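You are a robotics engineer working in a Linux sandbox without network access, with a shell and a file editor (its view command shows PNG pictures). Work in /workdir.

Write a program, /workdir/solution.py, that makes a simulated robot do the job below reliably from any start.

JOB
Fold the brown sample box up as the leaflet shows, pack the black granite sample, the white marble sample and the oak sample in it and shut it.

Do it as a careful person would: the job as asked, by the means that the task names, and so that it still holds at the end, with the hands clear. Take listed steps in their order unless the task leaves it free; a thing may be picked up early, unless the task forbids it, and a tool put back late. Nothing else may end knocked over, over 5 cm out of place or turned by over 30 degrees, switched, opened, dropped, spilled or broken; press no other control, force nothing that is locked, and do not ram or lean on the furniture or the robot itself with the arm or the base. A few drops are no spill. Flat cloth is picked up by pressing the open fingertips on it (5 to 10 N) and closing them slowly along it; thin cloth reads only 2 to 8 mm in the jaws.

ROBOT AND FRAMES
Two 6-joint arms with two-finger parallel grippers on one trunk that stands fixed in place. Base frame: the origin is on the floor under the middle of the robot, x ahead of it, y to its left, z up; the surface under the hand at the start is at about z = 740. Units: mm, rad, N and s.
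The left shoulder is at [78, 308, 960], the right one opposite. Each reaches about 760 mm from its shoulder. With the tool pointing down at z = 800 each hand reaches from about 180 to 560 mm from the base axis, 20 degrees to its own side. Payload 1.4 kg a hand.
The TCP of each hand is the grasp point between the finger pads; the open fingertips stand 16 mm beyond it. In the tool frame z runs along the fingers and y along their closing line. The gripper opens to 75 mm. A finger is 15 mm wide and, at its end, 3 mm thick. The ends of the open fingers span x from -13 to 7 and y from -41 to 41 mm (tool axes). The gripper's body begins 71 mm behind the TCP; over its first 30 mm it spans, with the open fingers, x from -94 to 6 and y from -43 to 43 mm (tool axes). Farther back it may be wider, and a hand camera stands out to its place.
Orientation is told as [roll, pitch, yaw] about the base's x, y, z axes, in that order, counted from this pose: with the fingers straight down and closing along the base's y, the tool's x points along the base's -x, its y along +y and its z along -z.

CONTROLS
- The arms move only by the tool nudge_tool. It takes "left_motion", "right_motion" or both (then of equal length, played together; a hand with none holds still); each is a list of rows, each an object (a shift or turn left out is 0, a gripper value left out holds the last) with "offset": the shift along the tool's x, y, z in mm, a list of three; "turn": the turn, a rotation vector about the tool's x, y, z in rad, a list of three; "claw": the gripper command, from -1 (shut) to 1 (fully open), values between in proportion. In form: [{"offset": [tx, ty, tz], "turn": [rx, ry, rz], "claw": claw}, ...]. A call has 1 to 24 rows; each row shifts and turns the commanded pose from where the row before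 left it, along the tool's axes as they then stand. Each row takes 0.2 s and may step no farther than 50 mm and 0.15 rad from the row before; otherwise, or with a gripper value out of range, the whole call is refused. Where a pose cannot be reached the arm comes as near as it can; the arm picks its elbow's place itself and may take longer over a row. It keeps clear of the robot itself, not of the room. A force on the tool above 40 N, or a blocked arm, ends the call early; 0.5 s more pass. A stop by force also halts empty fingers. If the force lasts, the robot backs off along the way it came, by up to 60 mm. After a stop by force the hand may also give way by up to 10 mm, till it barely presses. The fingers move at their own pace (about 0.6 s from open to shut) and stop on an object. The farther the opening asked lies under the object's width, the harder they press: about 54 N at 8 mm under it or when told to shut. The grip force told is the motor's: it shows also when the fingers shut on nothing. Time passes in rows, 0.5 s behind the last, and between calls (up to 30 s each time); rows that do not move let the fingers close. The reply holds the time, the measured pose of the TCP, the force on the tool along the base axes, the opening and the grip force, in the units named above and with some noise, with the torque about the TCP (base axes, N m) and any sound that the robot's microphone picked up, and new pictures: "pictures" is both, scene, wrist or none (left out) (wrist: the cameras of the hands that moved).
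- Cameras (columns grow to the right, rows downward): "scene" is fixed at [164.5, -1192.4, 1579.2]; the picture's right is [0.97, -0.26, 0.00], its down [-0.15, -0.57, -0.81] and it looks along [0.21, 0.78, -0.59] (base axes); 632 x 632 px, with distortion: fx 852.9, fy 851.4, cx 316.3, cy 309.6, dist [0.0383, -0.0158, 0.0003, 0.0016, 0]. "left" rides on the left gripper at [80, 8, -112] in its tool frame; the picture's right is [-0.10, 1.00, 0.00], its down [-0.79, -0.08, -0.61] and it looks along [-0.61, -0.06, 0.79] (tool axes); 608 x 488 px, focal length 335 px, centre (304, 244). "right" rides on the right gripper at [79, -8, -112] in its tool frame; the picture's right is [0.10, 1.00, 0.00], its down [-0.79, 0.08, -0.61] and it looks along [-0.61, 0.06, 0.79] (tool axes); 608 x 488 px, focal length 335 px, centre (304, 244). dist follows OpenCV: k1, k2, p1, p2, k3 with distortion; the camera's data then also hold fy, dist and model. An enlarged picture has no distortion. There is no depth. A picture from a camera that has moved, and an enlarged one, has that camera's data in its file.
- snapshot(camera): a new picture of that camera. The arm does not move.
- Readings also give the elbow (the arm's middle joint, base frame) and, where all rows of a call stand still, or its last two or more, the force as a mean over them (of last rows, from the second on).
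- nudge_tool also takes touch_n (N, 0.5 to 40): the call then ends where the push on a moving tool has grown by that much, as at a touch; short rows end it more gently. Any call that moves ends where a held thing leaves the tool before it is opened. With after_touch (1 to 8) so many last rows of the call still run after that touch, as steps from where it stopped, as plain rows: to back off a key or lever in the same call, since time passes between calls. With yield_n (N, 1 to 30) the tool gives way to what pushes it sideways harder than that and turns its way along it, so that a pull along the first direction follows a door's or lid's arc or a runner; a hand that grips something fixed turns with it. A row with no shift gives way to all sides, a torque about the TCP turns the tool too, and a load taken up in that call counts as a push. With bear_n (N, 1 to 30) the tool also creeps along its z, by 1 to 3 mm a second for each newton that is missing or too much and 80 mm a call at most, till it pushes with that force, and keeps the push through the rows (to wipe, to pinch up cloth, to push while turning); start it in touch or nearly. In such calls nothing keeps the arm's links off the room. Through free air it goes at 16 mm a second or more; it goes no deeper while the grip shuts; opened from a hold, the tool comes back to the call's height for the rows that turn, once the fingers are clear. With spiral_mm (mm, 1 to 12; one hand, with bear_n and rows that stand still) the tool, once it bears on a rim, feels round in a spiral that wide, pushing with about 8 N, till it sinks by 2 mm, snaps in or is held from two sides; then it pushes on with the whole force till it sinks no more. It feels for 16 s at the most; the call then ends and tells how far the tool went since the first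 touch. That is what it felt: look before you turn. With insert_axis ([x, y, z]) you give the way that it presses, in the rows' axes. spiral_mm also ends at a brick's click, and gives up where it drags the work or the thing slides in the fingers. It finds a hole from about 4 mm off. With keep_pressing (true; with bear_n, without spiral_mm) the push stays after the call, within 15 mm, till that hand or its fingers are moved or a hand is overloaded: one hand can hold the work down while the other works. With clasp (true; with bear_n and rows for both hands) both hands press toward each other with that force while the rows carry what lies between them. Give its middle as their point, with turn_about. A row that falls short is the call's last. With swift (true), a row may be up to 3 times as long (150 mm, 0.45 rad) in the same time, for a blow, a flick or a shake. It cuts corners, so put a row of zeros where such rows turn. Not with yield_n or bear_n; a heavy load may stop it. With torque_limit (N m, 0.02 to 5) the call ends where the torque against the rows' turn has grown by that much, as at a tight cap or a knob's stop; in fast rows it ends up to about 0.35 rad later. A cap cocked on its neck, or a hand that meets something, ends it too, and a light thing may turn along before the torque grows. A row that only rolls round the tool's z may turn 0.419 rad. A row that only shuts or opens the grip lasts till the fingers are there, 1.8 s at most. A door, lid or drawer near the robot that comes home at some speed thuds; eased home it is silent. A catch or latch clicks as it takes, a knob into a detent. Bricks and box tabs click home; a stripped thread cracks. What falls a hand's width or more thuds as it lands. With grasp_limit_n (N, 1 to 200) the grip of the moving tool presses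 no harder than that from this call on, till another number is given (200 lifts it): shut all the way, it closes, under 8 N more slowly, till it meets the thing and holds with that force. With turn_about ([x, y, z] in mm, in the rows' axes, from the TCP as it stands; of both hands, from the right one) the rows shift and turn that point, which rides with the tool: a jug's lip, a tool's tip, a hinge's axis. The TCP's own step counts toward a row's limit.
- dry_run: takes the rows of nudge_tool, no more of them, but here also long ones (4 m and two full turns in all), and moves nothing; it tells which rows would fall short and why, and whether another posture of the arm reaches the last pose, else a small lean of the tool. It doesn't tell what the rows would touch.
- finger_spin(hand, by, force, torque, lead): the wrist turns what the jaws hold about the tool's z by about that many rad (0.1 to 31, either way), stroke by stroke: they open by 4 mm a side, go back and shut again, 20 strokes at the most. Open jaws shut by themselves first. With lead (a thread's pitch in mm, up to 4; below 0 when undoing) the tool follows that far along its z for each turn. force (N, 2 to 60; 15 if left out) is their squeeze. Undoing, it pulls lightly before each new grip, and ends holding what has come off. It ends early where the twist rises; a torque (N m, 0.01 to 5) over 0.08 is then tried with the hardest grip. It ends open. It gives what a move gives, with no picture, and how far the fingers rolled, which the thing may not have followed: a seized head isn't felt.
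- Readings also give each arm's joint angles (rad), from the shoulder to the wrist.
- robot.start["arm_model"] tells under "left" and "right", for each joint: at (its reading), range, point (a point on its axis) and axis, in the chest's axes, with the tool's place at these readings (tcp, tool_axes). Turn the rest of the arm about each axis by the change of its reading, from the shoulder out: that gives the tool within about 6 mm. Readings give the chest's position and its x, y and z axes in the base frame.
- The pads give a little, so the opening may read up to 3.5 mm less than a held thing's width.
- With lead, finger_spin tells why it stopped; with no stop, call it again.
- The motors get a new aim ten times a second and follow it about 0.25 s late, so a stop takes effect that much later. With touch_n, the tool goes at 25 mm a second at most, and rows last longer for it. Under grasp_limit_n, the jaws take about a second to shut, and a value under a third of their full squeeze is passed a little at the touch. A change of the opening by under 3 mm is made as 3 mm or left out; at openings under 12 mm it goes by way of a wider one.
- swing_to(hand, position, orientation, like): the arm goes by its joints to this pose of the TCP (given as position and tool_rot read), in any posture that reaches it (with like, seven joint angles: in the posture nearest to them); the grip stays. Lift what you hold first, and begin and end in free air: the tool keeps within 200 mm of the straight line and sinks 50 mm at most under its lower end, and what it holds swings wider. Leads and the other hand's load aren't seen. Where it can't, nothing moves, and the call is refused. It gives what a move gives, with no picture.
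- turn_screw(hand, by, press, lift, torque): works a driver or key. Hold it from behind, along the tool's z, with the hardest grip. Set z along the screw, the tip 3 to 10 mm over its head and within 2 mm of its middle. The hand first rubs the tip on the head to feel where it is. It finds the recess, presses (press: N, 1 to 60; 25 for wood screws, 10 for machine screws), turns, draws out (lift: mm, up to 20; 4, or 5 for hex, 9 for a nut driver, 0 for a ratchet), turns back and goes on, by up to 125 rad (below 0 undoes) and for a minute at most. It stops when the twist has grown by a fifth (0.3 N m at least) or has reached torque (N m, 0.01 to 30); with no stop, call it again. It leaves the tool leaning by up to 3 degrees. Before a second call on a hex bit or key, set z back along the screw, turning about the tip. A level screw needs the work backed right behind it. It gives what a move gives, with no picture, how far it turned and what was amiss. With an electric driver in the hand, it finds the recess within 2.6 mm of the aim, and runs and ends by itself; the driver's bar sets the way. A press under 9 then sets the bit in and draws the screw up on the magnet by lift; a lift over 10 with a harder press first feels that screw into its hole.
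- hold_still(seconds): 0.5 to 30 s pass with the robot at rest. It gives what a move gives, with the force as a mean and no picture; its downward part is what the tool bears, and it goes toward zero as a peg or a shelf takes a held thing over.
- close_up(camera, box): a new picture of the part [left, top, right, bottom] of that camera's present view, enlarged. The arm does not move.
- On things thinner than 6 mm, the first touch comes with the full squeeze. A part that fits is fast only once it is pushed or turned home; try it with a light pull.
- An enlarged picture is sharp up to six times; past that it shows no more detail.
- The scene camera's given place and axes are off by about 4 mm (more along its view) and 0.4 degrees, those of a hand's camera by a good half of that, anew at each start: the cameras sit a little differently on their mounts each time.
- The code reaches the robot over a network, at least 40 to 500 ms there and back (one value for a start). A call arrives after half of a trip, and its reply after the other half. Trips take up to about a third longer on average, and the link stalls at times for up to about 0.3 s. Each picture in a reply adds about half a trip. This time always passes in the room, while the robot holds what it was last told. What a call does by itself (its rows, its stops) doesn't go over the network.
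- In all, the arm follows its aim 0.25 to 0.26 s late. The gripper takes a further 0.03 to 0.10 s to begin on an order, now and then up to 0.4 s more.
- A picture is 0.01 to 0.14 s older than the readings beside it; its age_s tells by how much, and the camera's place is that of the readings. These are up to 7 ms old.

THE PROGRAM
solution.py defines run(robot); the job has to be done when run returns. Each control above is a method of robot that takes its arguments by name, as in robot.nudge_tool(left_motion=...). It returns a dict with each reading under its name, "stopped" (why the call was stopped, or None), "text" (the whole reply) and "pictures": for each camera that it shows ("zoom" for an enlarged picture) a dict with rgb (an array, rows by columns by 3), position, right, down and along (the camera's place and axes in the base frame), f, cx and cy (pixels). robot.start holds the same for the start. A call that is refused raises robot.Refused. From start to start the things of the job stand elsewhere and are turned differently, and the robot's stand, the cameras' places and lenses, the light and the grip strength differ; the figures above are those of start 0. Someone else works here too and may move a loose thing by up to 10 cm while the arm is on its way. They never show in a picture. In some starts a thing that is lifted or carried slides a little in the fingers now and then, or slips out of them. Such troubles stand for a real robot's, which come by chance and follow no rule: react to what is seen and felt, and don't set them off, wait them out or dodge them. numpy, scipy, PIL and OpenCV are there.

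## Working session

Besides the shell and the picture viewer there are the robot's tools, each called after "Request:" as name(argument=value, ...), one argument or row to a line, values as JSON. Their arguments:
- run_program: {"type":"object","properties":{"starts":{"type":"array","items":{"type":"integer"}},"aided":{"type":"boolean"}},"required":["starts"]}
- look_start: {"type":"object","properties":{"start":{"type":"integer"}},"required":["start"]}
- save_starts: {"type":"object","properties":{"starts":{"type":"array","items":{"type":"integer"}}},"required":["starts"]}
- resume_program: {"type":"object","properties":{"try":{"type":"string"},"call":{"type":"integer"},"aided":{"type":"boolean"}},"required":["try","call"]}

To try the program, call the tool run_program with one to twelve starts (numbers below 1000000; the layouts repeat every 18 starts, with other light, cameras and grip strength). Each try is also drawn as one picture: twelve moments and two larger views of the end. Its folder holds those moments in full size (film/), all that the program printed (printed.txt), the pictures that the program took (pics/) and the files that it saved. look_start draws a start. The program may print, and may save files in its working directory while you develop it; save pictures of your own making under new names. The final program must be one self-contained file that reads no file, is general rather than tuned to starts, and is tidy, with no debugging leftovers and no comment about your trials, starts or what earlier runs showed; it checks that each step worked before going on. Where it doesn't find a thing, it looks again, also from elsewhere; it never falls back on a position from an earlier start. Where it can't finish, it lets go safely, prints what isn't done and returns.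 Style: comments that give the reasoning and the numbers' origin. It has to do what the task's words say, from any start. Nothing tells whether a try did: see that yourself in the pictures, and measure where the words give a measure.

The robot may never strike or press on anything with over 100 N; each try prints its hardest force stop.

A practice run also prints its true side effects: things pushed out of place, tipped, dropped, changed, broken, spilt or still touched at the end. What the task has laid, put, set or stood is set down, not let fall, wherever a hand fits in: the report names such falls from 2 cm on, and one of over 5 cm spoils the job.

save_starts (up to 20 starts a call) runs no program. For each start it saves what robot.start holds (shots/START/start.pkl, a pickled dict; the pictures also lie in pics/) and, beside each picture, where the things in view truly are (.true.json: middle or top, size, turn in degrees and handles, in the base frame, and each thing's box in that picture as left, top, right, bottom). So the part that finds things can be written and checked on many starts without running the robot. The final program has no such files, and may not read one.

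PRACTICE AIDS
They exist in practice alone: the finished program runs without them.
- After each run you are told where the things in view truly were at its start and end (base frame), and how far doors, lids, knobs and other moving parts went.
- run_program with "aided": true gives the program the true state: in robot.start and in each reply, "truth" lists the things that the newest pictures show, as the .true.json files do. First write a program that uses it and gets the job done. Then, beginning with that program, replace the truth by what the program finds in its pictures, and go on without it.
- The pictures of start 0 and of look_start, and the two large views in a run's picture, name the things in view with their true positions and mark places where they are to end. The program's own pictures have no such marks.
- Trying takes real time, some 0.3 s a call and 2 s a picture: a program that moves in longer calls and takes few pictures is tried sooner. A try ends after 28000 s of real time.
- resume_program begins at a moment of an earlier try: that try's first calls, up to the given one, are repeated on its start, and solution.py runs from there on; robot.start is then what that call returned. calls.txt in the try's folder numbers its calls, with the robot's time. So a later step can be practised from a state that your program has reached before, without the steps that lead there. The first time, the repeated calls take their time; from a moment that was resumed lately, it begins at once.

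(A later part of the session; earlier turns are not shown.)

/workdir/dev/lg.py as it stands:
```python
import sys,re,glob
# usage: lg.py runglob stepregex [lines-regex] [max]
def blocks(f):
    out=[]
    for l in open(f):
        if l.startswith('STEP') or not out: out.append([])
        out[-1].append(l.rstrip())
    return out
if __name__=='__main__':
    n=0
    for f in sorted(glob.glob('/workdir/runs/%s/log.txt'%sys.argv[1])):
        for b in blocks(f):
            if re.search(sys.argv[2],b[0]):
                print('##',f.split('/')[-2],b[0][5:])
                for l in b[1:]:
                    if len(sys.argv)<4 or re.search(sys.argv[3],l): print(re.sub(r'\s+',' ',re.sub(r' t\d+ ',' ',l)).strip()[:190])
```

Request:
run_program(
  starts=[82,86,77,36,60,81],
  aided=true,
)

```text
start 82: the program ran to its end; ended at 569 s after 338 calls; force stops 0; side effects: none; picture: runs/078_start82/film.png
truly, at the start (base frame, mm): brown sample box middle [383.0, -154.0, 741.0], turned 176.0 degrees; black granite sample middle [446.0, 183.0, 762.0], turned 121.0 degrees; brown sample box inside top [383.0, -156.0, 743.0], turned 176.0 degrees; white marble sample middle [371.0, 142.0, 762.0], turned 114.0 degrees; oak sample middle [296.0, 102.0, 762.0], turned 120.0 degrees; brown sample box right side middle [268.0, -146.0, 741.0], turned to 0.0 degrees (shut 90.0, open 0.0); brown sample box right front ear middle [276.0, -39.0, 741.0], turned to -0.0 degrees (shut 90.0, open 0.0); brown sample box front wall middle [391.0, -49.0, 741.0], turned to -0.0 degrees (shut 90.0, open 0.0); brown sample box right back ear middle [261.0, -250.0, 741.0], turned to 0.0 degrees (shut 90.0, open 0.0); brown sample box wall top middle [393.0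, -22.0, 741.0], turned to -0.0 degrees (shut 90.0, open 0.0); brown sample box back wall middle [376.0, -259.0, 741.0], turned to -0.0 degrees (shut 90.0, open 0.0); sample board middle [371.0, 142.0, 746.0], turned 118.0 degrees; brown sample box inner wall middle [395.0, 4.0, 741.0], turned to 0.0 degrees (shut 90.0, open 0.0); brown sample box left side middle [498.0, -163.0, 741.0], turned to 0.0 degrees (shut 90.0, open 0.0); brown sample box left front ear middle [506.0, -55.0, 741.0], turned to -0.0 degrees (shut 90.0, open 0.0); brown sample box left back ear middle [490.0, -267.0, 741.0], turned to 0.0 degrees (shut 90.0, open 0.0)
truly, at the end (base frame, mm): brown sample box middle [379.0, -153.0, 742.0], turned 173.0 degrees; black granite sample middle [446.0, 183.0, 762.0], turned 121.0 degrees; brown sample box inside top [379.0, -155.0, 743.0], turned 173.0 degrees; white marble sample middle [371.0, 142.0, 762.0], turned 114.0 degrees; oak sample middle [296.0, 102.0, 762.0], turned 120.0 degrees; brown sample box left lid wing middle [457.0, -373.0, 742.0], turned to 0.1 degrees (shut 90.0, open 0.0); brown sample box left back ear middle [480.0, -271.0, 742.0], turned to 0.0 degrees (shut 90.0, open 0.0); brown sample box lid middle [353.0, -357.0, 741.0], turned to 0.0 degrees (shut 90.0, open 0.0); brown sample box lid flap middle [341.0, -452.0, 742.0], turned to 0.1 degrees (shut 90.0, open 0.0); brown sample box back wall middle [366.0, -258.0, 742.0], turned to -0.0 degrees (shut 90.0, open 0.0); brown sample box left side middle [493.0, -168.0, 742.0], turned to 0.0 degrees (shut 90.0, open 0.0); brown sample box right lid wing middle [249.0, -347.0, 742.0], turned to 0.1 degrees (shut 90.0, open 0.0); brown sample box right back ear middle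 [252.0, -243.0, 742.0], turned to -0.0 degrees (shut 90.0, open 0.0); sample board middle [371.0, 142.0, 746.0], turned 118.0 degrees; brown sample box right side middle [265.0, -139.0, 742.0], turned to 0.0 degrees (shut 90.0, open 0.0); green plug middle [489.0, 559.0, 758.0], turned -176.0 degrees
truly, parts that move: brown sample box right side turns from 90 (shut) to 0 (open) degrees: 0 at the start, 0 to 0 on the way, 0 at the end; brown sample box right front ear turns from 90 (shut) to 0 (open) degrees: -0 at the start, -0 to -0 on the way, 0 at the end; brown sample box front wall turns from 90 (shut) to 0 (open) degrees: -0 at the start, -0 to -0 on the way, 0 at the end; brown sample box right back ear turns from 90 (shut) to 0 (open) degrees: 0 at the start, 0 to 0 on the way, -0 at the end; brown sample box wall top turns from 90 (shut) to 0 (open) degrees: -0 at the start, -0 to -0 on the way, 0 at the end; brown sample box back wall turns from 90 (shut) to 0 (open) degrees: -0 at the start, -0.1 to -0 on the way, -0 at the end; brown sample box inner wall turns from 90 (shut) to 0 (open) degrees: 0 at the start, 0 to 0 on the way, 0 at the end; brown sample box left side turns from 90 (shut) to 0 (open) degrees: 0 at the start, 0 to 0 on the way, 0 at the end
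t 569.2

start 86: the program ran to its end; ended at 690 s after 428 calls; force stops 0; side effects: none; picture: runs/078_start86/film.png
truly, at the start (base frame, mm): brown sample box middle [505.0, -66.0, 741.0], turned 168.0 degrees; black granite sample middle [432.0, 176.0, 762.0], turned -80.0 degrees; brown sample box inside top [505.0, -68.0, 743.0], turned 168.0 degrees; white marble sample middle [516.0, 187.0, 762.0], turned -87.0 degrees; oak sample middle [601.0, 198.0, 762.0], turned -81.0 degrees; brown sample box right side middle [392.0, -42.0, 741.0], turned to 0.0 degrees (shut 90.0, open 0.0); brown sample box right back ear middle [371.0, -145.0, 741.0], turned to 0.0 degrees (shut 90.0, open 0.0); green plug middle [553.0, 554.0, 758.0], turned -173.0 degrees; brown sample box right front ear middle [415.0, 63.0, 741.0], turned to -0.0 degrees (shut 90.0, open 0.0); brown sample box right lid wing middle [359.0, -248.0, 741.0], turned to 0.0 degrees (shut 90.0, open 0.0); blue plug middle [590.0, 594.0, 758.0], turned 179.0 degrees; brown sample box back wall middle [483.0, -169.0, 741.0], turned to -0.0 degrees (shut 90.0, open 0.0); brown sample box front wall middle [527.0, 37.0, 741.0], turned to -0.0 degrees (shut 90.0, open 0.0); brown sample box lid middle [463.0, -267.0, 741.0], turned to 0.0 degrees (shut 90.0, open 0.0); brown sample box wall top middle [532.0, 63.0, 741.0], turned to -0.0 degrees (shut 90.0, open 0.0); brown sample box inner wall middle [538.0, 89.0, 741.0], turned to 0.0 degrees (shut 90.0, open 0.0)
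truly, at the end (base frame, mm): brown sample box middle [472.0, -75.0, 742.0], turned 168.0 degrees; black granite sample middle [432.0, 176.0, 762.0], turned -80.0 degrees; brown sample box inside top [471.0, -76.0, 743.0], turned 168.0 degrees; white marble sample middle [516.0, 187.0, 762.0], turned -87.0 degrees; oak sample middle [601.0, 198.0, 762.0], turned -81.0 degrees; brown sample box left lid wing middle [533.0, -300.0, 742.0], turned to 0.4 degrees (shut 90.0, open 0.0); brown sample box left back ear middle [563.0, -200.0, 742.0], turned to 0.0 degrees (shut 90.0, open 0.0); brown sample box lid middle [431.0, -276.0, 741.0], turned to 0.0 degrees (shut 90.0, open 0.0); brown sample box back wall middle [451.0, -178.0, 742.0], turned to -0.0 degrees (shut 90.0, open 0.0); brown sample box lid flap middle [412.0, -369.0, 742.0], turned to 0.1 degrees (shut 90.0, open 0.0); brown sample box left side middle [585.0, -98.0, 742.0], turned to 0.0 degrees (shut 90.0, open 0.0); brown sample box right lid wing middle [327.0, -258.0, 742.0], turned to 0.5 degrees (shut 90.0, open 0.0); brown sample box right back ear middle [338.0, -154.0, 742.0], turned to 0.0 degrees (shut 90.0, open 0.0); brown sample box right side middle [359.0, -52.0, 742.0], turned to 0.0 degrees (shut 90.0, open 0.0); brown sample box left front ear middle [606.0, 8.0, 742.0], turned to 0.0 degrees (shut 90.0, open 0.0); brown sample box front wall middle [493.0, 28.0, 742.0], turned to 0.0 degrees (shut 90.0, open 0.0)
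truly, parts that move: brown sample box right side turns from 90 (shut) to 0 (open) degrees: 0 at the start, 0 to 0 on the way, 0 at the end; brown sample box right back ear turns from 90 (shut) to 0 (open) degrees: 0 at the start, 0 to 0 on the way, 0 at the end; brown sample box right front ear turns from 90 (shut) to 0 (open) degrees: -0 at the start, -0 to -0 on the way, 0 at the end; brown sample box right lid wing turns from 90 (shut) to 0 (open) degrees: 0 at the start, 0 to 11.6 on the way, 0.5 at the end; brown sample box back wall turns from 90 (shut) to 0 (open) degrees: -0 at the start, -0.1 to -0 on the way, -0 at the end; brown sample box front wall turns from 90 (shut) to 0 (open) degrees: -0 at the start, -0 to -0 on the way, 0 at the end; brown sample box lid turns from 90 (shut) to 0 (open) degrees: 0 at the start, 0 to 0.1 on the way, 0 at the end; brown sample box wall top turns from 90 (shut) to 0 (open) degrees: -0 at the start, -0 to -0 on the way, -0 at the end
t 689.9

start 77: the program ran to its end; ended at 617 s after 348 calls; force stops 0; side effects: none; picture: runs/078_start77/film.png
truly, at the start (base frame, mm): brown sample box middle [288.0, -103.0, 741.0], turned 143.0 degrees; black granite sample middle [411.0, 111.0, 762.0], turned -65.0 degrees; brown sample box inside top [287.0, -104.0, 743.0], turned 143.0 degrees; white marble sample middle [490.0, 143.0, 762.0], turned -72.0 degrees; oak sample middle [569.0, 175.0, 762.0], turned -66.0 degrees; brown sample box left side middle [380.0, -172.0, 741.0], turned to 0.0 degrees (shut 90.0, open 0.0); brown sample box front wall middle [351.0, -19.0, 741.0], turned to -0.0 degrees (shut 90.0, open 0.0); brown sample box back wall middle [225.0, -187.0, 741.0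], turned to -0.0 degrees (shut 90.0, open 0.0); brown sample box wall top middle [368.0, 3.0, 741.0], turned to -0.0 degrees (shut 90.0, open 0.0); brown sample box right side middle [196.0, -34.0, 741.0], turned to 0.0 degrees (shut 90.0, open 0.0); brown sample box left front ear middle [445.0, -86.0, 741.0], turned to -0.0 degrees (shut 90.0, open 0.0); brown sample box left back ear middle [317.0, -256.0, 741.0], turned to 0.0 degrees (shut 90.0, open 0.0); brown sample box inner wall middle [383.0, 24.0, 741.0], turned to 0.0 degrees (shut 90.0, open 0.0); brown sample box right front ear middle [261.0, 52.0, 741.0], turned to -0.0 degrees (shut 90.0, open 0.0); sample board middle [490.0, 143.0, 746.0], turned -68.0 degrees; brown sample box lid middle [165.0, -267.0, 741.0], turned to -0.0 degrees (shut 90.0, open 0.0)
truly, at the end (base frame, mm): brown sample box middle [323.0, -347.0, 742.0], turned 155.0 degrees; black granite sample middle [411.0, 111.0, 762.0], turned -65.0 degrees; brown sample box inside top [322.0, -349.0, 743.0], turned 155.0 degrees; white marble sample middle [490.0, 143.0, 762.0], turned -72.0 degrees; oak sample middle [569.0, 175.0, 762.0], turned -66.0 degrees; brown sample box left lid wing middle [330.0, -580.0, 742.0], turned to 0.2 degrees (shut 90.0, open 0.0); brown sample box left back ear middle [382.0, -491.0, 742.0], turned to 0.7 degrees (shut 90.0, open 0.0); brown sample box lid middle [236.0, -533.0, 741.0], turned to 0.0 degrees (shut 90.0, open 0.0); brown sample box lid flap middle [195.0, -620.0, 742.0], turned to 0.9 degrees (shut 90.0, open 0.0); brown sample box back wall middle [278.0, -442.0, 742.0], turned to -0.0 degrees (shut 90.0, open 0.0); brown sample box right side middle [218.0, -298.0, 742.0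], turned to 0.2 degrees (shut 90.0, open 0.0); brown sample box right front ear middle [264.0, -201.0, 742.0], turned to 0.7 degrees (shut 90.0, open 0.0); brown sample box left side middle [427.0, -396.0, 742.0], turned to 0.9 degrees (shut 90.0, open 0.0); brown sample box right lid wing middle [139.0, -491.0, 742.0], turned to 0.5 degrees (shut 90.0, open 0.0); brown sample box right back ear middle [174.0, -393.0, 742.0], turned to 1.0 degrees (shut 90.0, open 0.0); brown sample box front wall middle [367.0, -252.0, 742.0], turned to -0.0 degrees (shut 90.0, open 0.0)
truly, parts that move: brown sample box left side turns from 90 (shut) to 0 (open) degrees: 0 at the start, 0 to 1 on the way, 0.9 at the end; brown sample box front wall turns from 90 (shut) to 0 (open) degrees: -0 at the start, -0 to 0.3 on the way, -0 at the end; brown sample box back wall turns from 90 (shut) to 0 (open) degrees: -0 at the start, -0.1 to -0 on the way, -0 at the end; brown sample box wall top turns from 90 (shut) to 0 (open) degrees: -0 at the start, -0 to 0.4 on the way, 0.4 at the end; brown sample box right side turns from 90 (shut) to 0 (open) degrees: 0 at the start, 0 to 0.3 on the way, 0.2 at the end; brown sample box left front ear turns from 90 (shut) to 0 (open) degrees: -0 at the start, -0 to 2.5 on the way, 2.5 at the end; brown sample box left back ear turns from 90 (shut) to 0 (open) degrees: 0 at the start, -1.2 to 0.7 on the way, 0.7 at the end; brown sample box inner wall turns from 90 (shut) to 0 (open) degrees: 0 at the start, 0 to 0.3 on the way, 0.3 at the end
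t 616.9

start 36: the program ran to its end; ended at 706 s after 334 calls; force stops 0; side effects: none; picture: runs/078_start36/film.png
truly, at the start (base frame, mm): brown sample box middle [433.0, -248.0, 741.0], turned 149.0 degrees; black granite sample middle [403.0, 73.0, 762.0], turned -69.0 degrees; brown sample box inside top [432.0, -249.0, 743.0], turned 149.0 degrees; white marble sample middle [484.0, 100.0, 762.0], turned -76.0 degrees; oak sample middle [564.0, 126.0, 762.0], turned -70.0 degrees; brown sample box right side middle [334.0, -189.0, 741.0], turned to 0.0 degrees (shut 90.0, open 0.0); brown sample box right front ear middle [389.0, -97.0, 741.0], turned to -0.0 degrees (shut 90.0, open 0.0); brown sample box right back ear middle [281.0, -279.0, 741.0], turned to 0.0 degrees (shut 90.0, open 0.0); brown sample box front wall middle [487.0, -157.0, 741.0], turned to -0.0 degrees (shut 90.0, open 0.0); brown sample box back wall middle [379.0, -338.0, 741.0], turned to -0.0 degrees (shut 90.0, open 0.0); brown sample box wall top middle [501.0, -134.0, 741.0], turned to -0.0 degrees (shut 90.0, open 0.0); green plug middle [552.0, 470.0, 758.0], turned -175.0 degrees; brown sample box inner wall middle [514.0, -111.0, 741.0], turned to -0.0 degrees (shut 90.0, open 0.0); brown sample box right lid wing middle [236.0, -373.0, 741.0], turned to 0.0 degrees (shut 90.0, open 0.0); brown sample box left side middle [532.0, -307.0, 741.0], turned to 0.0 degrees (shut 90.0, open 0.0); blue plug middle [591.0, 509.0, 758.0], turned 177.0 degrees
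truly, at the end (base frame, mm): brown sample box middle [462.0, -222.0, 742.0], turned 148.0 degrees; black granite sample middle [403.0, 73.0, 762.0], turned -69.0 degrees; brown sample box inside top [461.0, -223.0, 743.0], turned 148.0 degrees; white marble sample middle [484.0, 100.0, 762.0], turned -76.0 degrees; oak sample middle [564.0, 126.0, 762.0], turned -70.0 degrees; brown sample box left lid wing middle [438.0, -454.0, 742.0], turned to 0.1 degrees (shut 90.0, open 0.0); brown sample box left back ear middle [502.0, -372.0, 742.0], turned to 0.0 degrees (shut 90.0, open 0.0); brown sample box lid middle [351.0, -395.0, 741.0], turned to 0.0 degrees (shut 90.0, open 0.0); brown sample box lid flap middle [300.0, -475.0, 742.0], turned to 0.1 degrees (shut 90.0, open 0.0); brown sample box back wall middle [405.0, -310.0, 742.0], turned to -0.0 degrees (shut 90.0, open 0.0); brown sample box left side middle [559.0, -283.0, 742.0], turned to 0.0 degrees (shut 90.0, open 0.0); brown sample box right lid wing middle [261.0, -341.0, 742.0], turned to 0.7 degrees (shut 90.0, open 0.0); brown sample box right back ear middle [308.0, -248.0, 742.0], turned to 0.0 degrees (shut 90.0, open 0.0); brown sample box right side middle [364.0, -160.0, 742.0], turned to 0.2 degrees (shut 90.0, open 0.0); brown sample box left front ear middle [616.0, -193.0, 742.0], turned to 0.0 degrees (shut 90.0, open 0.0); brown sample box front wall middle [518.0, -133.0, 741.0], turned to -0.0 degrees (shut 90.0, open 0.0)
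truly, parts that move: brown sample box right side turns from 90 (shut) to 0 (open) degrees: 0 at the start, 0 to 0.2 on the way, 0.2 at the end; brown sample box right front ear turns from 90 (shut) to 0 (open) degrees: -0 at the start, -0 to -0 on the way, 0 at the end; brown sample box right back ear turns from 90 (shut) to 0 (open) degrees: 0 at the start, 0 to 0 on the way, 0 at the end; brown sample box front wall turns from 90 (shut) to 0 (open) degrees: -0 at the start, -0 to -0 on the way, -0 at the end; brown sample box back wall turns from 90 (shut) to 0 (open) degrees: -0 at the start, -0.1 to -0 on the way, -0 at the end; brown sample box wall top turns from 90 (shut) to 0 (open) degrees: -0 at the start, -0 to -0 on the way, -0 at the end; brown sample box inner wall turns from 90 (shut) to 0 (open) degrees: -0 at the start, -0 to -0 on the way, -0 at the end; brown sample box right lid wing turns from 90 (shut) to 0 (open) degrees: 0 at the start, 0 to 10.5 on the way, 0.7 at the end
t 705.7

start 60: the program ran to its end; ended at 608 s after 335 calls; force stops 0; side effects: none; picture: runs/078_start60/film.png
truly, at the start (base frame, mm): brown sample box middle [440.0, -180.0, 741.0], turned 147.0 degrees; black granite sample middle [470.0, 187.0, 762.0], turned 142.0 degrees; brown sample box inside top [439.0, -181.0, 743.0], turned 147.0 degrees; white marble sample middle [415.0, 123.0, 762.0], turned 135.0 degrees; oak sample middle [360.0, 58.0, 762.0], turned 141.0 degrees; brown sample box back wall middle [382.0, -268.0, 741.0], turned to -0.0 degrees (shut 90.0, open 0.0); sample board middle [415.0, 123.0, 746.0], turned 139.0 degrees; brown sample box right back ear middle [287.0, -205.0, 741.0], turned to 0.0 degrees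 (shut 90.0, open 0.0); brown sample box right side middle [344.0, -117.0, 741.0], turned to 0.0 degrees (shut 90.0, open 0.0); brown sample box lid middle [328.0, -352.0, 741.0], turned to -0.0 degrees (shut 90.0, open 0.0); brown sample box right lid wing middle [238.0, -297.0, 741.0], turned to 0.0 degrees (shut 90.0, open 0.0); brown sample box left back ear middle [479.0, -330.0, 741.0], turned to 0.0 degrees (shut 90.0, open 0.0); brown sample box left side middle [536.0, -243.0, 741.0], turned to 0.0 degrees (shut 90.0, open 0.0); brown sample box front wall middle [498.0, -92.0, 741.0], turned to -0.0 degrees (shut 90.0, open 0.0); brown sample box left lid wing middle [414.0, -412.0, 741.0], turned to 0.0 degrees (shut 90.0, open 0.0); brown sample box right front ear middle [402.0, -27.0, 741.0], turned to -0.0 degrees (shut 90.0, open 0.0)
truly, at the end (base frame, mm): brown sample box middle [462.0, -184.0, 742.0], turned 145.0 degrees; black granite sample middle [470.0, 187.0, 762.0], turned 142.0 degrees; brown sample box inside top [461.0, -186.0, 743.0], turned 145.0 degrees; white marble sample middle [415.0, 123.0, 762.0], turned 135.0 degrees; oak sample middle [360.0, 58.0, 762.0], turned 141.0 degrees; brown sample box left lid wing middle [428.0, -415.0, 742.0], turned to 0.1 degrees (shut 90.0, open 0.0); brown sample box left back ear middle [496.0, -336.0, 742.0], turned to 0.0 degrees (shut 90.0, open 0.0); brown sample box lid middle [344.0, -352.0, 741.0], turned to 0.0 degrees (shut 90.0, open 0.0); brown sample box lid flap middle [289.0, -431.0, 742.0], turned to 0.1 degrees (shut 90.0, open 0.0); brown sample box back wall middle [402.0, -270.0, 742.0], turned to -0.0 degrees (shut 90.0, open 0.0); brown sample box left side middle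 [556.0, -250.0, 742.0], turned to 0.0 degrees (shut 90.0, open 0.0); brown sample box right lid wing middle [256.0, -295.0, 742.0], turned to 0.5 degrees (shut 90.0, open 0.0); brown sample box right back ear middle [308.0, -204.0, 742.0], turned to 0.0 degrees (shut 90.0, open 0.0); brown sample box right side middle [368.0, -118.0, 742.0], turned to 0.1 degrees (shut 90.0, open 0.0); brown sample box left front ear middle [618.0, -162.0, 742.0], turned to 0.0 degrees (shut 90.0, open 0.0); sample board middle [415.0, 123.0, 746.0], turned 139.0 degrees
truly, parts that move: brown sample box back wall turns from 90 (shut) to 0 (open) degrees: -0 at the start, -0.1 to -0 on the way, -0 at the end; brown sample box right back ear turns from 90 (shut) to 0 (open) degrees: 0 at the start, 0 to 0 on the way, 0 at the end; brown sample box right side turns from 90 (shut) to 0 (open) degrees: 0 at the start, 0 to 0.1 on the way, 0.1 at the end; brown sample box lid turns from 90 (shut) to 0 (open) degrees: -0 at the start, -0 to 0.1 on the way, 0 at the end; brown sample box right lid wing turns from 90 (shut) to 0 (open) degrees: 0 at the start, 0 to 10.5 on the way, 0.5 at the end; brown sample box left back ear turns from 90 (shut) to 0 (open) degrees: 0 at the start, 0 to 0 on the way, 0 at the end; brown sample box left side turns from 90 (shut) to 0 (open) degrees: 0 at the start, 0 to 0 on the way, 0 at the end; brown sample box front wall turns from 90 (shut) to 0 (open) degrees: -0 at the start, -0 to -0 on the way, 0 at the end
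t 608.0

start 81: the program ran to its end; ended at 378 s after 241 calls; force stops 0; side effects: none; picture: runs/078_start81/film.png
truly, at the start (base frame, mm): brown sample box middle [299.0, -128.0, 741.0], turned 169.0 degrees; black granite sample middle [312.0, 155.0, 762.0], turned -100.0 degrees; brown sample box inside top [298.0, -130.0, 743.0], turned 169.0 degrees; white marble sample middle [395.0, 136.0, 762.0], turned -107.0 degrees; oak sample middle [478.0, 117.0, 762.0], turned -101.0 degrees; sample board middle [395.0, 136.0, 746.0], turned -103.0 degrees; brown sample box front wall middle [318.0, -24.0, 741.0], turned to -0.0 degrees (shut 90.0, open 0.0); brown sample box inner wall middle [328.0, 28.0, 741.0], turned to 0.0 degrees (shut 90.0, open 0.0); brown sample box left side middle [412.0, -149.0, 741.0], turned to 0.0 degrees (shut 90.0, open 0.0); brown sample box wall top middle [323.0, 2.0, 741.0], turned to -0.0 degrees (shut 90.0, open 0.0); brown sample box back wall middle [279.0, -231.0, 741.0], turned to -0.0 degrees (shut 90.0, open 0.0); brown sample box right side middle [185.0, -107.0, 741.0], turned to 0.0 degrees (shut 90.0, open 0.0); brown sample box left front ear middle [431.0, -44.0, 741.0], turned to -0.0 degrees (shut 90.0, open 0.0); brown sample box left back ear middle [392.0, -252.0, 741.0], turned to 0.0 degrees (shut 90.0, open 0.0); brown sample box right front ear middle [205.0, -1.0, 741.0], turned to -0.0 degrees (shut 90.0, open 0.0); brown sample box lid middle [261.0, -330.0, 741.0], turned to 0.0 degrees (shut 90.0, open 0.0)
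truly, at the end (base frame, mm): brown sample box middle [304.0, -276.0, 742.0], turned 162.0 degrees; black granite sample middle [312.0, 155.0, 762.0], turned -100.0 degrees; brown sample box inside top [304.0, -278.0, 743.0], turned 162.0 degrees; white marble sample middle [395.0, 136.0, 762.0], turned -107.0 degrees; oak sample middle [478.0, 117.0, 762.0], turned -101.0 degrees; brown sample box left lid wing middle [339.0, -507.0, 742.0], turned to 0.1 degrees (shut 90.0, open 0.0); brown sample box left back ear middle [381.0, -411.0, 742.0], turned to 0.0 degrees (shut 90.0, open 0.0); brown sample box lid middle [241.0, -471.0, 741.0], turned to 0.0 degrees (shut 90.0, open 0.0); brown sample box lid flap middle [211.0, -562.0, 742.0], turned to 0.1 degrees (shut 90.0, open 0.0); brown sample box back wall middle [272.0, -376.0, 742.0], turned to -0.0 degrees (shut 90.0, open 0.0); brown sample box left side middle [414.0, -312.0, 742.0], turned to 0.0 degrees (shut 90.0, open 0.0); brown sample box right lid wing middle [140.0, -442.0, 742.0], turned to 0.0 degrees (shut 90.0, open 0.0); brown sample box right back ear middle [163.0, -340.0, 742.0], turned to 0.0 degrees (shut 90.0, open 0.0); green plug middle [464.0, 449.0, 758.0], turned 177.0 degrees; blue plug middle [507.0, 482.0, 758.0], turned 169.0 degrees; brown sample box right side middle [195.0, -240.0, 742.0], turned to 0.0 degrees (shut 90.0, open 0.0)
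truly, parts that move: brown sample box front wall turns from 90 (shut) to 0 (open) degrees: -0 at the start, -0 to -0 on the way, 0 at the end; brown sample box inner wall turns from 90 (shut) to 0 (open) degrees: 0 at the start, 0 to 0 on the way, 0 at the end; brown sample box left side turns from 90 (shut) to 0 (open) degrees: 0 at the start, 0 to 0 on the way, 0 at the end; brown sample box wall top turns from 90 (shut) to 0 (open) degrees: -0 at the start, -0 to -0 on the way, 0 at the end; brown sample box back wall turns from 90 (shut) to 0 (open) degrees: -0 at the start, -0.1 to -0 on the way, -0 at the end; brown sample box right side turns from 90 (shut) to 0 (open) degrees: 0 at the start, 0 to 0 on the way, 0 at the end; brown sample box left front ear turns from 90 (shut) to 0 (open) degrees: -0 at the start, -0 to -0 on the way, 0 at the end; brown sample box left back ear turns from 90 (shut) to 0 (open) degrees: 0 at the start, 0 to 0 on the way, 0 at the end
t 378.4
```

```bash
cd /workdir && cat > dev/pry2.py <<'EOF'
import glob,sys,numpy as np,collections
T=[]
for f in sorted(glob.glob('/workdir/runs/%s/pry.txt'%sys.argv[1])):
    for l in open(f):
        d=eval(l); d['run']=f.split('start')[1].split('/')[0]; d['S']=np.array(d['S']); T.append(d)
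for d in T:
    S=d['S']; d['ok']=len(S)==5 and S[4,3]>S[2,3]-4
if __name__=='__main__':
  g=collections.defaultdict(list)
  for d in T: g[d['run'],d['name'],d['flip'],d['tilt']].append(d)
  for k,v in g.items():
    if k[0] not in sys.argv[2:]: continue
    print(k)
    for d in sorted(v,key=lambda d:d['lean0']):
        S=d['S']; print('  l%.1f s%d p%d | %.1f %.1f | %.1f %.1f d%.0f w%.1f g%.0f F%.0f |'%(d['lean0'],d['sq'],d['press'],*S[1,:2],*S[2,:6]), *(['%.1f %.1f w%.1f g%.0f a%.1f'%(*s[:2],*s[3:5],s[7]) for s in S[3:]]), 'OK'*int(d['ok']))
  print(len(T),sum(d['ok'] for d in T))
  for key in (lambda d:round(d['lean0']/1.25+.2),lambda d:d['sq'],lambda d:d['press'],lambda d:(d['name'],d['flip']),lambda d:(d['run'],d['name'])):
    c=collections.defaultdict(list)
    for d in T: c[key(d)].append(d['ok'])
    print(' '.join('%s:%d/%d'%(k,sum(v),len(v)) for k,v in sorted(c.items())))
EOF
python3 dev/pry2.py '078*' 82; grep -c FAILED runs/078*/log.txt
```

```text
('82', 'near wing', 1.0, 10.0)
  l0.8 s15 p20 | 1.1 1.2 | 1.4 0.6 d-8 w46.9 g12 F22 | 2.3 6.7 w46.6 g10 a8.7 2.3 6.8 w46.6 g10 a8.7 OK
('82', 'near wing', -1.0, -5.0)
  l1.0 s19 p26 | 0.2 -0.4 | 0.2 -1.2 d-12 w51.2 g16 F27 | 0.4 5.4 w50.7 g15 a10.6 0.6 5.7 w50.7 g16 a10.6 OK
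  l2.5 s19 p26 | 1.9 -1.0 | 1.8 -0.7 d-12 w54.8 g15 F23 | 2.1 6.6 w54.1 g16 a11.3 2.0 6.6 w54.0 g15 a11.4 OK
  l3.4 s11 p26 | 1.8 -1.2 | 1.2 -1.2 d-8 w50.4 g9 F24 | 1.8 5.4 w50.1 g7 a9.6 1.7 5.5 w50.0 g7 a9.7 OK
  l6.3 s15 p20 | 6.8 -0.3 | 2.5 0.0 d6 w32.7 g4 F17 | 
('82', 'far wing', 1.0, 0.0)
  l0.8 s19 p20 | 0.4 -0.0 | 0.3 -0.9 d-12 w48.7 g16 F18 | 0.7 5.2 w48.3 g16 a9.1 0.7 5.2 w48.3 g15 a9.1 OK
  l1.0 s15 p26 | -1.4 -2.7 | -1.6 -3.2 d-17 w56.9 g16 F27 | -1.6 3.1 w56.6 g14 a10.1 -1.5 3.3 w56.5 g13 a10.3 OK
  l1.8 s15 p20 | -0.0 -2.1 | -0.1 -2.4 d-16 w55.8 g14 F22 | 0.3 4.6 w55.4 g12 a11.0 0.3 4.8 w55.4 g12 a11.2 OK
  l2.0 s15 p26 | -1.2 -3.0 | -1.0 -3.4 d-10 w47.5 g15 F26 | -1.5 1.5 w47.3 g13 a9.0 -1.6 1.6 w47.3 g13 a9.1 OK
  l3.5 s15 p20 | 0.9 -2.9 | -0.3 -2.9 d-5 w40.0 g12 F19 | 
  l3.5 s19 p26 | -0.8 -3.1 | -0.9 -3.2 d-3 w45.4 g10 F25 | -1.0 1.7 w44.9 g15 a8.3 -1.0 1.7 w44.9 g16 a8.3 OK
  l4.4 s19 p26 | 1.1 -3.7 | -0.9 -3.5 d-3 w40.7 g13 F24 | 
  l4.8 s19 p20 | 2.6 -2.9 | -0.2 -2.8 d-1 w39.1 g14 F20 | 
  l6.0 s15 p26 | 2.6 -3.3 | -0.7 -3.1 d5 w36.0 g12 F21 | 
  l6.1 s15 p20 | 3.6 -2.8 | 0.2 -2.3 d5 w31.1 g15 F16 | 
('82', 'far wing', -1.0, 0.0)
  l1.2 s11 p20 | 0.1 -1.2 | 0.0 -1.8 d-14 w52.6 g15 F20 | 0.6 5.2 w52.2 g12 a10.5 0.3 5.1 w52.1 g12 a10.8 OK
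  l1.4 s19 p20 | -0.1 -1.3 | -0.8 -2.5 d-16 w53.5 g16 F22 | -0.0 5.0 w53.1 g15 a10.6 -0.0 5.0 w53.0 g15 a10.6 OK
  l2.1 s19 p26 | -0.8 -2.8 | -1.3 -4.0 d-14 w50.8 g16 F26 | -1.4 1.9 w50.4 g15 a10.0 -1.4 1.9 w50.3 g15 a10.0 OK
  l2.4 s11 p26 | -1.4 -4.1 | -1.9 -4.7 d-14 w50.5 g11 F25 | -1.4 1.8 w50.1 g9 a10.0 -1.4 2.0 w50.1 g8 a10.0 OK
  l3.4 s15 p20 | 0.4 -2.8 | 0.0 -2.5 d-8 w47.3 g10 F19 | 0.6 3.3 w47.0 g9 a8.4 0.4 3.3 w47.0 g9 a8.4 OK
  l3.6 s11 p26 | -0.9 -4.6 | -1.6 -4.4 d-9 w46.2 g8 F24 | -1.3 1.7 w45.6 g11 a9.5 -1.3 1.7 w45.6 g11 a9.5 OK
  l4.4 s19 p20 | 1.0 -3.0 | -0.1 -2.7 d-3 w42.9 g15 F19 | 0.2 2.9 w42.6 g16 a8.3 0.2 2.9 w42.6 g16 a8.3 OK
  l4.5 s15 p20 | 1.4 -3.1 | -0.5 -3.1 d-2 w42.0 g15 F20 | 
  l6.0 s19 p26 | 2.8 -3.6 | -0.8 -3.3 d4 w34.9 g6 F24 | 
  l6.3 s15 p20 | 3.5 -3.4 | -0.3 -2.9 d6 w33.6 g1 F19 | 
175 114
1:27/36 2:32/35 3:28/35 4:17/34 5:10/35
11:35/49 15:36/59 19:43/67
20:49/77 26:65/98
('far wing', -1.0):36/60 ('far wing', 1.0):31/60 ('near wing', -1.0):18/24 ('near wing', 1.0):29/31
('36', 'far wing'):10/20 ('36', 'near wing'):8/10 ('60', 'far wing'):11/20 ('60', 'near wing'):10/10 ('77', 'far wing'):12/20 ('77', 'near wing'):5/10 ('81', 'far wing'):10/20 ('82', 'far wing'):12/20 ('82', 'near wing'):4/5 ('86', 'far wing'):12/20 ('86', 'near wing'):20/20
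runs/078_start36/log.txt:0
runs/078_start60/log.txt:0
runs/078_start77/log.txt:0
runs/078_start81/log.txt:0
runs/078_start82/log.txt:2
runs/078_start86/log.txt:0
```

```bash
cd /workdir && cat > /tmp/a.py <<'EOF'
import sys; sys.argv=['','078*']; sys.path.insert(0,'/workdir/dev')
from pry2 import *
g=collections.defaultdict(list)
for d in T: g[d['run'],d['name'][0],int(d['flip']),int(d['tilt'])].append(d)
for k,v in g.items():
    v=sorted(v,key=lambda d:d['lean0'])
    both=[d['S'][2,0]-d['S'][2,1] for d in v if d['lean0']>4]
    print(*k,'both %.1f'%np.median(both),'|',' '.join('%.1f:%.1f/%.0f%s'%(d['lean0'],d['S'][2,0]-d['S'][2,1],d['S'][2,2]-d['S'][1,2],'' if d['ok'] else 'X' if len(d['S'])==3 else 'R') for d in v if d['lean0']<5.3))
print()
for d in T:
    if not d['ok'] and d['lean0']<3:
        S=d['S']; print(d['run'],d['name'][0],d['flip'],'l%.1f s%d p%d | %.1f %.1f d%.0f | %.1f %.1f d%.0f w%.1f g%.0f F%.0f |'%(d['lean0'],d['sq'],d['press'],*S[1,:3],*S[2,:6]), *(['%.1f %.1f w%.1f g%.0f a%.1f'%(*s[:2],*s[3:5],s[7]) for s in S[3:]]))
EOF
python3 /tmp/a.py
```

```text
36 n 1 0 both 5.4 | 0.7:0.9/1R 0.8:1.0/1 2.1:2.6/1X 2.4:2.4/1 3.3:3.1/1 3.8:4.4/1 5.0:5.3/1 5.1:4.3/-0
36 f 1 0 both 2.5 | 0.7:2.1/0 0.8:1.2/1R 1.8:2.4/1 2.3:2.3/1 3.6:2.4/5X 3.7:2.4/5 4.6:2.7/15X 4.8:2.6/16X
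36 f -1 0 both 2.6 | 1.2:1.4/1R 1.3:1.9/0 1.8:1.6/1 2.0:2.5/3 3.2:2.5/4 3.7:2.7/16 4.6:2.7/11 5.1:2.6/15X
60 n 1 5 both 5.6 | 1.3:2.1/2 1.4:1.6/1 2.1:2.7/1 2.1:3.3/1 3.4:4.4/1 3.4:3.9/2 5.0:5.5/1 5.0:5.6/1
60 f 1 0 both 2.4 | 1.3:1.0/1R 1.4:1.6/1 2.1:2.4/2 2.2:2.2/2 3.2:2.4/3 3.6:2.3/10X 4.5:2.4/13X 4.7:2.4/16X
60 f -1 0 both 2.5 | 0.9:1.5/1 1.3:1.9/1 2.0:2.4/1 2.6:2.5/2 3.7:2.5/10 3.8:2.6/9 4.7:2.5/11 5.0:2.5/17X
77 n -1 -25 both 2.5 | 0.6:0.8/2 1.0:2.0/2 2.0:2.1/3R 2.4:2.3/3R 3.8:2.0/12R 3.9:2.4/12R 4.4:2.5/4R 4.8:2.4/8
77 f 1 0 both 2.5 | 1.1:1.1/1 1.1:1.2/1 2.3:2.4/1 2.5:2.4/0 3.5:2.5/7 3.7:2.5/6 4.5:2.5/14X 4.5:2.5/14
77 f -1 0 both 2.3 | 0.8:1.5/1 0.9:1.2/1 1.9:2.0/1 2.0:2.1/2 3.1:2.2/5 3.8:2.3/10R 4.3:2.3/16X 4.8:2.4/15X
81 f 1 0 both 2.4 | 1.1:1.6/1 1.3:1.1/2R 2.0:2.3/2 2.4:2.4/2 3.2:2.5/7 3.3:2.5/9 4.6:2.5/12X 4.8:2.4/16X
81 f -1 0 both 2.5 | 0.8:1.3/1 1.3:2.6/1 2.4:2.4/2 2.4:2.5/3 3.4:2.6/11 3.7:2.5/13X 5.0:2.6/16X 5.1:2.6/17X
82 n 1 10 both nan | 0.8:0.8/3
82 n -1 -5 both 2.5 | 1.0:1.4/2 2.5:2.6/3 3.4:2.4/5
82 f 1 0 both 2.5 | 0.8:1.2/1 1.0:1.6/1 1.8:2.3/1 2.0:2.4/2 3.5:2.6/10X 3.5:2.4/4 4.4:2.6/14X 4.8:2.6/17X
82 f -1 0 both 2.6 | 1.2:1.8/1 1.4:1.7/-0 2.1:2.7/0 2.4:2.8/2 3.4:2.5/7 3.6:2.8/7 4.4:2.6/10 4.5:2.6/12X
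86 n 1 0 both 5.0 | 0.8:0.5/2 0.9:1.6/2 2.4:2.9/1 2.5:3.1/1 3.7:3.9/1 3.8:4.1/2 4.5:4.1/2 5.0:5.1/1
86 n -1 0 both 5.4 | 0.9:1.1/1 0.9:1.5/0 1.8:1.6/1 2.5:1.8/1 3.5:2.9/1 3.8:3.2/1 4.7:5.0/-0 5.1:4.4/1
86 f 1 0 both 3.0 | 0.8:0.9/1R 1.1:1.0/0R 2.1:2.7/1 2.4:2.8/1 3.7:2.9/6 3.9:3.1/9 4.3:3.0/4 4.4:2.9/10
86 f -1 0 both 2.8 | 0.7:1.2/1R 1.2:1.6/1R 1.8:2.0/1 1.9:2.5/1 3.1:2.9/6 3.4:3.1/5 4.4:2.8/11 4.5:2.8/12

36 n 1.0 l0.7 s19 p26 | 1.5 1.4 d-14 | 1.2 0.4 d-14 w51.7 g16 F28 | 1.7 7.3 w51.2 g12 a8.0 2.6 6.6 w41.1 g0 a0.5
36 n 1.0 l2.1 s19 p20 | 3.0 1.4 d-11 | 2.9 0.2 d-10 w41.9 g16 F21 |
36 f 1.0 l0.8 s15 p26 | 1.6 0.9 d-17 | 1.2 0.0 d-16 w52.8 g14 F29 | 1.5 5.5 w43.7 g0 a0.9 1.4 5.5 w43.7 g0 a0.9
36 f -1.0 l1.2 s11 p20 | 2.3 1.3 d-14 | 1.9 0.5 d-14 w54.9 g10 F25 | 2.5 6.6 w46.5 g0 a0.3 2.5 6.7 w46.5 g0 a0.3
60 f 1.0 l1.3 s15 p26 | 0.6 0.4 d-12 | 0.4 -0.6 d-11 w48.1 g10 F24 | 0.5 4.0 w39.3 g0 a0.6 0.5 4.0 w39.3 g0 a0.6
77 n -1.0 l2.4 s11 p26 | 4.9 2.4 d-16 | 4.7 2.3 d-13 w57.0 g7 F28 | 4.9 8.0 w47.5 g0 a0.5 4.9 8.0 w47.5 g0 a0.5
77 n -1.0 l2.0 s19 p26 | 4.7 2.5 d-15 | 4.5 2.3 d-12 w52.1 g15 F28 | 4.8 8.7 w49.7 g14 a9.9 4.8 8.9 w44.3 g14 a10.3
81 f 1.0 l1.3 s11 p20 | 1.6 0.6 d-18 | 1.6 0.5 d-17 w55.3 g14 F22 | 2.6 8.3 w54.9 g12 a10.9 2.4 7.3 w46.3 g0 a0.1
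86 f 1.0 l0.8 s15 p20 | -0.1 -0.5 d-15 | -0.2 -1.1 d-14 w54.3 g14 F22 | -0.1 3.9 w45.2 g0 a0.1 -0.1 3.9 w45.2 g0 a0.1
86 f 1.0 l1.1 s15 p26 | -1.3 -1.9 d-17 | -2.4 -3.3 d-17 w56.4 g16 F25 | -1.7 2.8 w46.9 g0 a0.1 -1.7 2.8 w46.9 g0 a0.1
86 f -1.0 l1.2 s15 p26 | -1.8 -3.0 d-17 | -2.4 -3.9 d-16 w54.7 g15 F28 | -1.9 2.2 w48.1 g0 a0.4 -2.1 1.6 w44.8 g0 a0.4
86 f -1.0 l0.7 s15 p20 | -0.1 -0.8 d-14 | -0.2 -1.4 d-13 w53.4 g16 F21 | -0.1 3.7 w43.5 g0 a0.8 -0.1 3.7 w43.5 g0 a0.8
numpy/_core/fromnumeric.py:3860: RuntimeWarning: Mean of empty slice.
  return _methods._mean(a, axis=axis, dtype=dtype,
numpy/_core/_methods.py:144: RuntimeWarning: invalid value encountered in scalar divide
  ret = ret.dtype.type(ret / rcount)
```

```bash
cd /workdir
awk '/^STEP near wing/{n++} n>=3 && /^STEP flap/{exit} n>=2' runs/077_start86/log.txt | cut -c1-150 | sed 's/^ *//' | head -50; python3 dev/lg.py '077_start86' '^lid' | head -30 | cut -c1-170; cat dev/strokes.py | head -30
```

```text
STEP near wing call 614 t1075 
choose right 9 [  0. -10.  -1. -44.]
616 t1079  r(-103,-206,72.3) e(-2,-1,-2) w61.9 g0 F2 
glance r [-0.6  1.   0.3] 0.98
618 t1081  r(-103,-206,7.0) e(-2,-1,-3) w61.9 g0 F4 
619 t1083  r(-106,-205,2.3) e(-4,-0,4) w61.8 g0 F9 
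620 t1086  r(-102,-206,0.9) e(3,-1,-0) w46.9 g10 F20 
621 t1089  r(-97,-208,14.7) e(-3,-2,-3) w35.0 g12 F19 nw48
622 t1091  r(-118,-207,3.7) e(-8,-1,3) w61.2 g0 F6 nw19
623 t1093  r(-104,-206,75.5) e(5,1,1) w61.2 g0 F-2 
626 t1097  r(-131,-156,197.4) e(-0,-1,-3) w75.0 g0 F-4 
look 627 rr [0.99, 0.98] [405.2  -3.5  -0.4] nw18 | err [ 0.7 -0.1  0.3]  cpu0.4
STEP near wing call 627 t1097 
choose right 10 [  0.   0.  -1. -39.]
629 t1102  r(-96,-204,71.6) e(-2,1,-2) w75.0 g0 F3 
glance r [-1.2  0.   0.1] 0.99
631 t1104  r(-95,-205,7.7) e(-2,0,-1) w75.0 g0 F4 
632 t1106  r(-94,-205,1.2) e(-1,0,4) w74.9 g0 F9 
633 t1108  r(-93,-204,0.8) e(-2,0,1) w64.2 g7 F18 
634 t1112  r(-79,-207,12.0) e(1,-2,-5) w31.9 g1 F14 nw95
635 t1114  r(-105,-204,2.6) e(-7,0,2) w74.9 g0 F6 nw47
636 t1116  r(-95,-203,74.4) e(4,2,-1) w75.0 g0 F-3 
639 t1118  l(-83,-22,192.9) e(0,0,0) w74.7 g0 F-1 
look 640 rl [0.98, 0.98] [405.3  -1.4   0.9] nw46 | err [-0.1  1.   0.5]  cpu0.4
STEP near wing call 640 t1118 
choose right 13 [  0.   0.  -1. -39.]
642 t1119  r(-91,-205,72.7) e(-2,0,-1) w75.0 g0 F0 
glance r [-0.2 -0.9 -0.1] 0.99
644 t1122  r(-92,-204,7.3) e(-3,1,-1) w75.0 g0 F4 
645 t1123  r(-91,-204,1.6) e(-2,1,4) w74.9 g0 F8 
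646 t1126  r(-79,-204,1.1) e(7,0,1) w33.8 g2 F13 nw80
647 t1130  r(-70,-206,7.3) e(4,-2,-4) w8.2 g16 F18 nw146
648 t1138 hold_ r(-72,-206,7.4) e(2,-2,-4) w7.4 g11 F15 nw143
649 t1141  r(-104,-203,1.9) e(-5,0,2) w74.7 g0 F4 nw82
650 t1143  r(-95,-203,75.2) e(5,1,0) w74.7 g0 F-2 
653 t1145  l(-53,-17,175.1) e(1,3,-2) w74.7 g0 F-3 
look 654 rl [0.99, 0.97] [403.8  -1.1   0.1] nw81 | err [ 0.4  1.4 -0.3]  cpu0.4
import sys,re,glob
sys.path.insert(0,'/workdir/dev'); from lg import blocks
for f in sorted(glob.glob('/workdir/runs/%s/log.txt'%sys.argv[1])):
    ang={}
    for b in blocks(f):
        m=re.match(r'STEP (far side|near side|top|far wing|near wing|flap) call (\d+)',b[0])
        ab=m and (''.join(w[0] for w in m[1].split()) if ' ' in m[1] else m[1]); a0=ang.get(ab,0); seq=[]
        for l in b:
            if l.startswith('     '):
                for k,v in re.findall(r' ([a-z]{2,})(-?\d+)(?= |$)',l): ang[k]=int(v)
                x=re.search(r'w([\d.]+) g(-?\d+) F(-?\d+)',l)
                if x: seq.append('%.0f/%s/%s:%d%s'%(float(x[1]),x[2],x[3],ang.get(ab,0),'S' if 'SLIP' in l else '!' if '!' in l else 'h' if 'hold' in l else ''))
            if 'glance' in l: seq=[]
        ch=[l for l in b if 'choose' in l and re.search(r'-\d\d\.\]',l)]
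        if m and ch and eval(sys.argv[2]):
            print(f.split('start')[1].split('/')[0],m[2],ab,re.sub(r'[\s.]+',' ',ch[0].replace('choose','').replace('ight','').replace('eft','')).replace('[ ','[').replace(' ]',']'),a0,'>',ang.get(ab,0),' '.join(seq[1:int(sys.argv[3])]))
```

```bash
cd /workdir && python3 dev/strokes.py '07[67]*' "'wing' in m[1] and ang.get(ab,0)>70" 5 | awk '{$4="";print}' | cut -c1-110 | tail -32; awk '/^STEP lid/{n++} n==1' runs/077_start86/log.txt | cut -c1-170 | sed 's/^ *//' | head -12
```

```text
72 452 fw  0 [0 0 1 -44] 43 > 93 75/0/4:43 45/6/14:71 8/13/18:165 9/5/13:159h
72 480 nw  9 [0 10 -1 -44] 24 > 80 75/0/9:24 65/9/19:24 27/0/17:122 15/0/17:135
72 495 nw  9 [0 10 -1 -44] 80 > 89 59/0/9:80 34/8/18:88 16/0/19:150 16/0/20:150h
73 406 fw  0 [0 0 1 -44] 44 > 98 75/0/5:44 41/3/17:76 8/6/18:165 8/6/16:165h
73 482 nw  10 [0 0 1 -39] 62 > 89 69/0/9:62 34/4/15:85 16/0/18:150 16/0/17:150h
76 404 fw  0 [0 0 1 -44] 45 > 96 75/0/2:45 41/3/14:77 9/4/18:162 9/5/18:162h
76 474 nw  10 [0 0 1 -39] 70 > 89 66/0/11:70 34/9/15:88 16/0/19:150 16/0/19:150h
77 618 fw  0 [0 0 1 -44] 54 > 87 75/0/4:54 37/6/15:84 14/0/18:155 16/0/19:150h
77 753 nw  10 [0 0 1 -39] 54 > 90 75/0/12:54 41/3/16:75 15/0/17:151 15/0/18:151h
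79 468 fw  0 [0 0 1 -44] 55 > 86 75/0/4:55 39/3/13:76 13/0/21:154 16/0/20:149h
79 508 nw  0 [0 0 -1 -44] 57 > 92 75/0/6:57 39/2/14:80 13/0/16:154 13/0/18:154h
80 484 fw  0 [0 0 1 -44] 24 > 80 75/0/4:24 64/6/14:24 24/0/18:123 13/0/18:136
80 499 fw  0 [0 0 1 -44] 80 > 87 58/0/3:80 34/5/14:88 14/0/23:154 16/0/22:149h
80 552 nw  10 [0 0 -1 -39] 32 > 87 75/0/8:32 57/4/17:40 13/1/14:147 13/0/13:147h
81 433 fw  0 [0 0 1 -44] 37 > 90 75/0/4:37 55/6/14:54 10/0/18:160 13/0/19:155h
81 498 nw  0 [0 0 -1 -44] 27 > 84 74/0/10:27 61/6/18:29 18/0/14:129 12/1/15:142h
81 513 nw  0 [0 0 1 -44] 84 > 88 56/0/10:84 30/20/17:96 14/0/17:149 14/0/18:149h
82 405 fw  0 [0 0 1 -44] 23 > 77 75/0/2:23 64/6/14:23 16/0/13:134 15/0/12:134h
82 419 fw  0 [0 0 1 -44] 77 > 88 60/0/3:77 34/9/14:90 16/0/18:148 16/0/19:148h
86 586 fw  0 [0 0 1 -44] 28 > 89 75/0/3:28 60/4/14:38 16/0/17:142 13/0/18:150h
86 640 nw  13 [0 0 -1 -39] 47 > 82 75/0/8:47 34/2/13:80 8/16/18:146 7/11/15:143h
87 404 fw  0 [0 0 1 -44] 24 > 82 75/0/3:24 66/6/14:26 26/0/15:122 14/0/15:141
87 419 fw  0 [0 0 1 -44] 82 > 91 57/0/3:82 35/6/14:93 14/0/21:153 14/0/21:153h
87 474 nw  6 [-15 5 -1 -44] 45 > 96 75/0/7:45 43/3/14:71 9/8/15:161 9/8/15:161h
88 441 fw  0 [0 0 1 -44] 20 > 82 75/0/3:20 67/8/14:22 25/0/16:126 15/0/14:140
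88 456 fw  0 [0 0 1 -44] 82 > 89 57/0/3:82 32/9/15:90 15/0/22:151 15/0/22:151h
88 486 nw  10 [0 0 -1 -39] 23 > 75 74/0/10:23 65/8/18:25 28/0/16:120 16/0/15:129
88 504 nw  11 [0 0 -1 -39] 75 > 89 62/0/9:75 34/8/16:88 16/0/18:150 16/0/19:150h
96 523 fw  2 [15 0 1 -44] 20 > 80 74/0/4:20 64/5/14:20 30/0/17:111 13/0/14:135
96 538 fw  0 [0 0 1 -44] 80 > 91 57/1/3:80 38/10/14:90 16/0/20:153 16/0/20:153h
96 595 nw  10 [0 0 -1 -39] 22 > 76 75/0/6:22 65/8/16:22 14/3/14:129 14/2/14:129h
96 609 nw  10 [0 0 -1 -39] 76 > 88 61/0/7:76 34/8/16:89 16/0/18:148 16/0/18:148h
STEP lid call 772 t1339 
choose right 0 (0, -1)
choose left 0 (0, 1)
774 t1343  l(2,159,71.6) e(2,0,-0) w75.0 g0 F-3  box(-5,-2,0)^0
776 t1347  r(-3,-274,113.7) e(-3,1,-3) w0.0 g43 F3  box(-5,-2,0)^0
glance l [-0.9  0.7 -0.3] 0.98
778 t1352  r(7,10,111.0) e(7,3,28) w0.0 g43 F12 back91 lid42 fbe91 nw79 box(3,31,1)^0
FAILED Failed("the lid doesn't come down") ['do_step', 'shut_lid']
782 t1356  r(-34,-166,234.1) e(-1,4,0) w75.0 g0 F-3 lid19 box(3,55,-2)^0
785 t1368  r(-54,-231,242.3) e(-2,2,-2) w75.0 g0 F3 fbe86 box(3,55,-2)^0
788 t1385  l(-87,-12,231.6) e(-0,1,0) w75.0 g0 F0 back44 box(3,55,-2)^0
791 t1410  l(-4,66,176.1) e(-0,-0,-3) w75.0 g0 F1  box(3,55,-2)^0
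```

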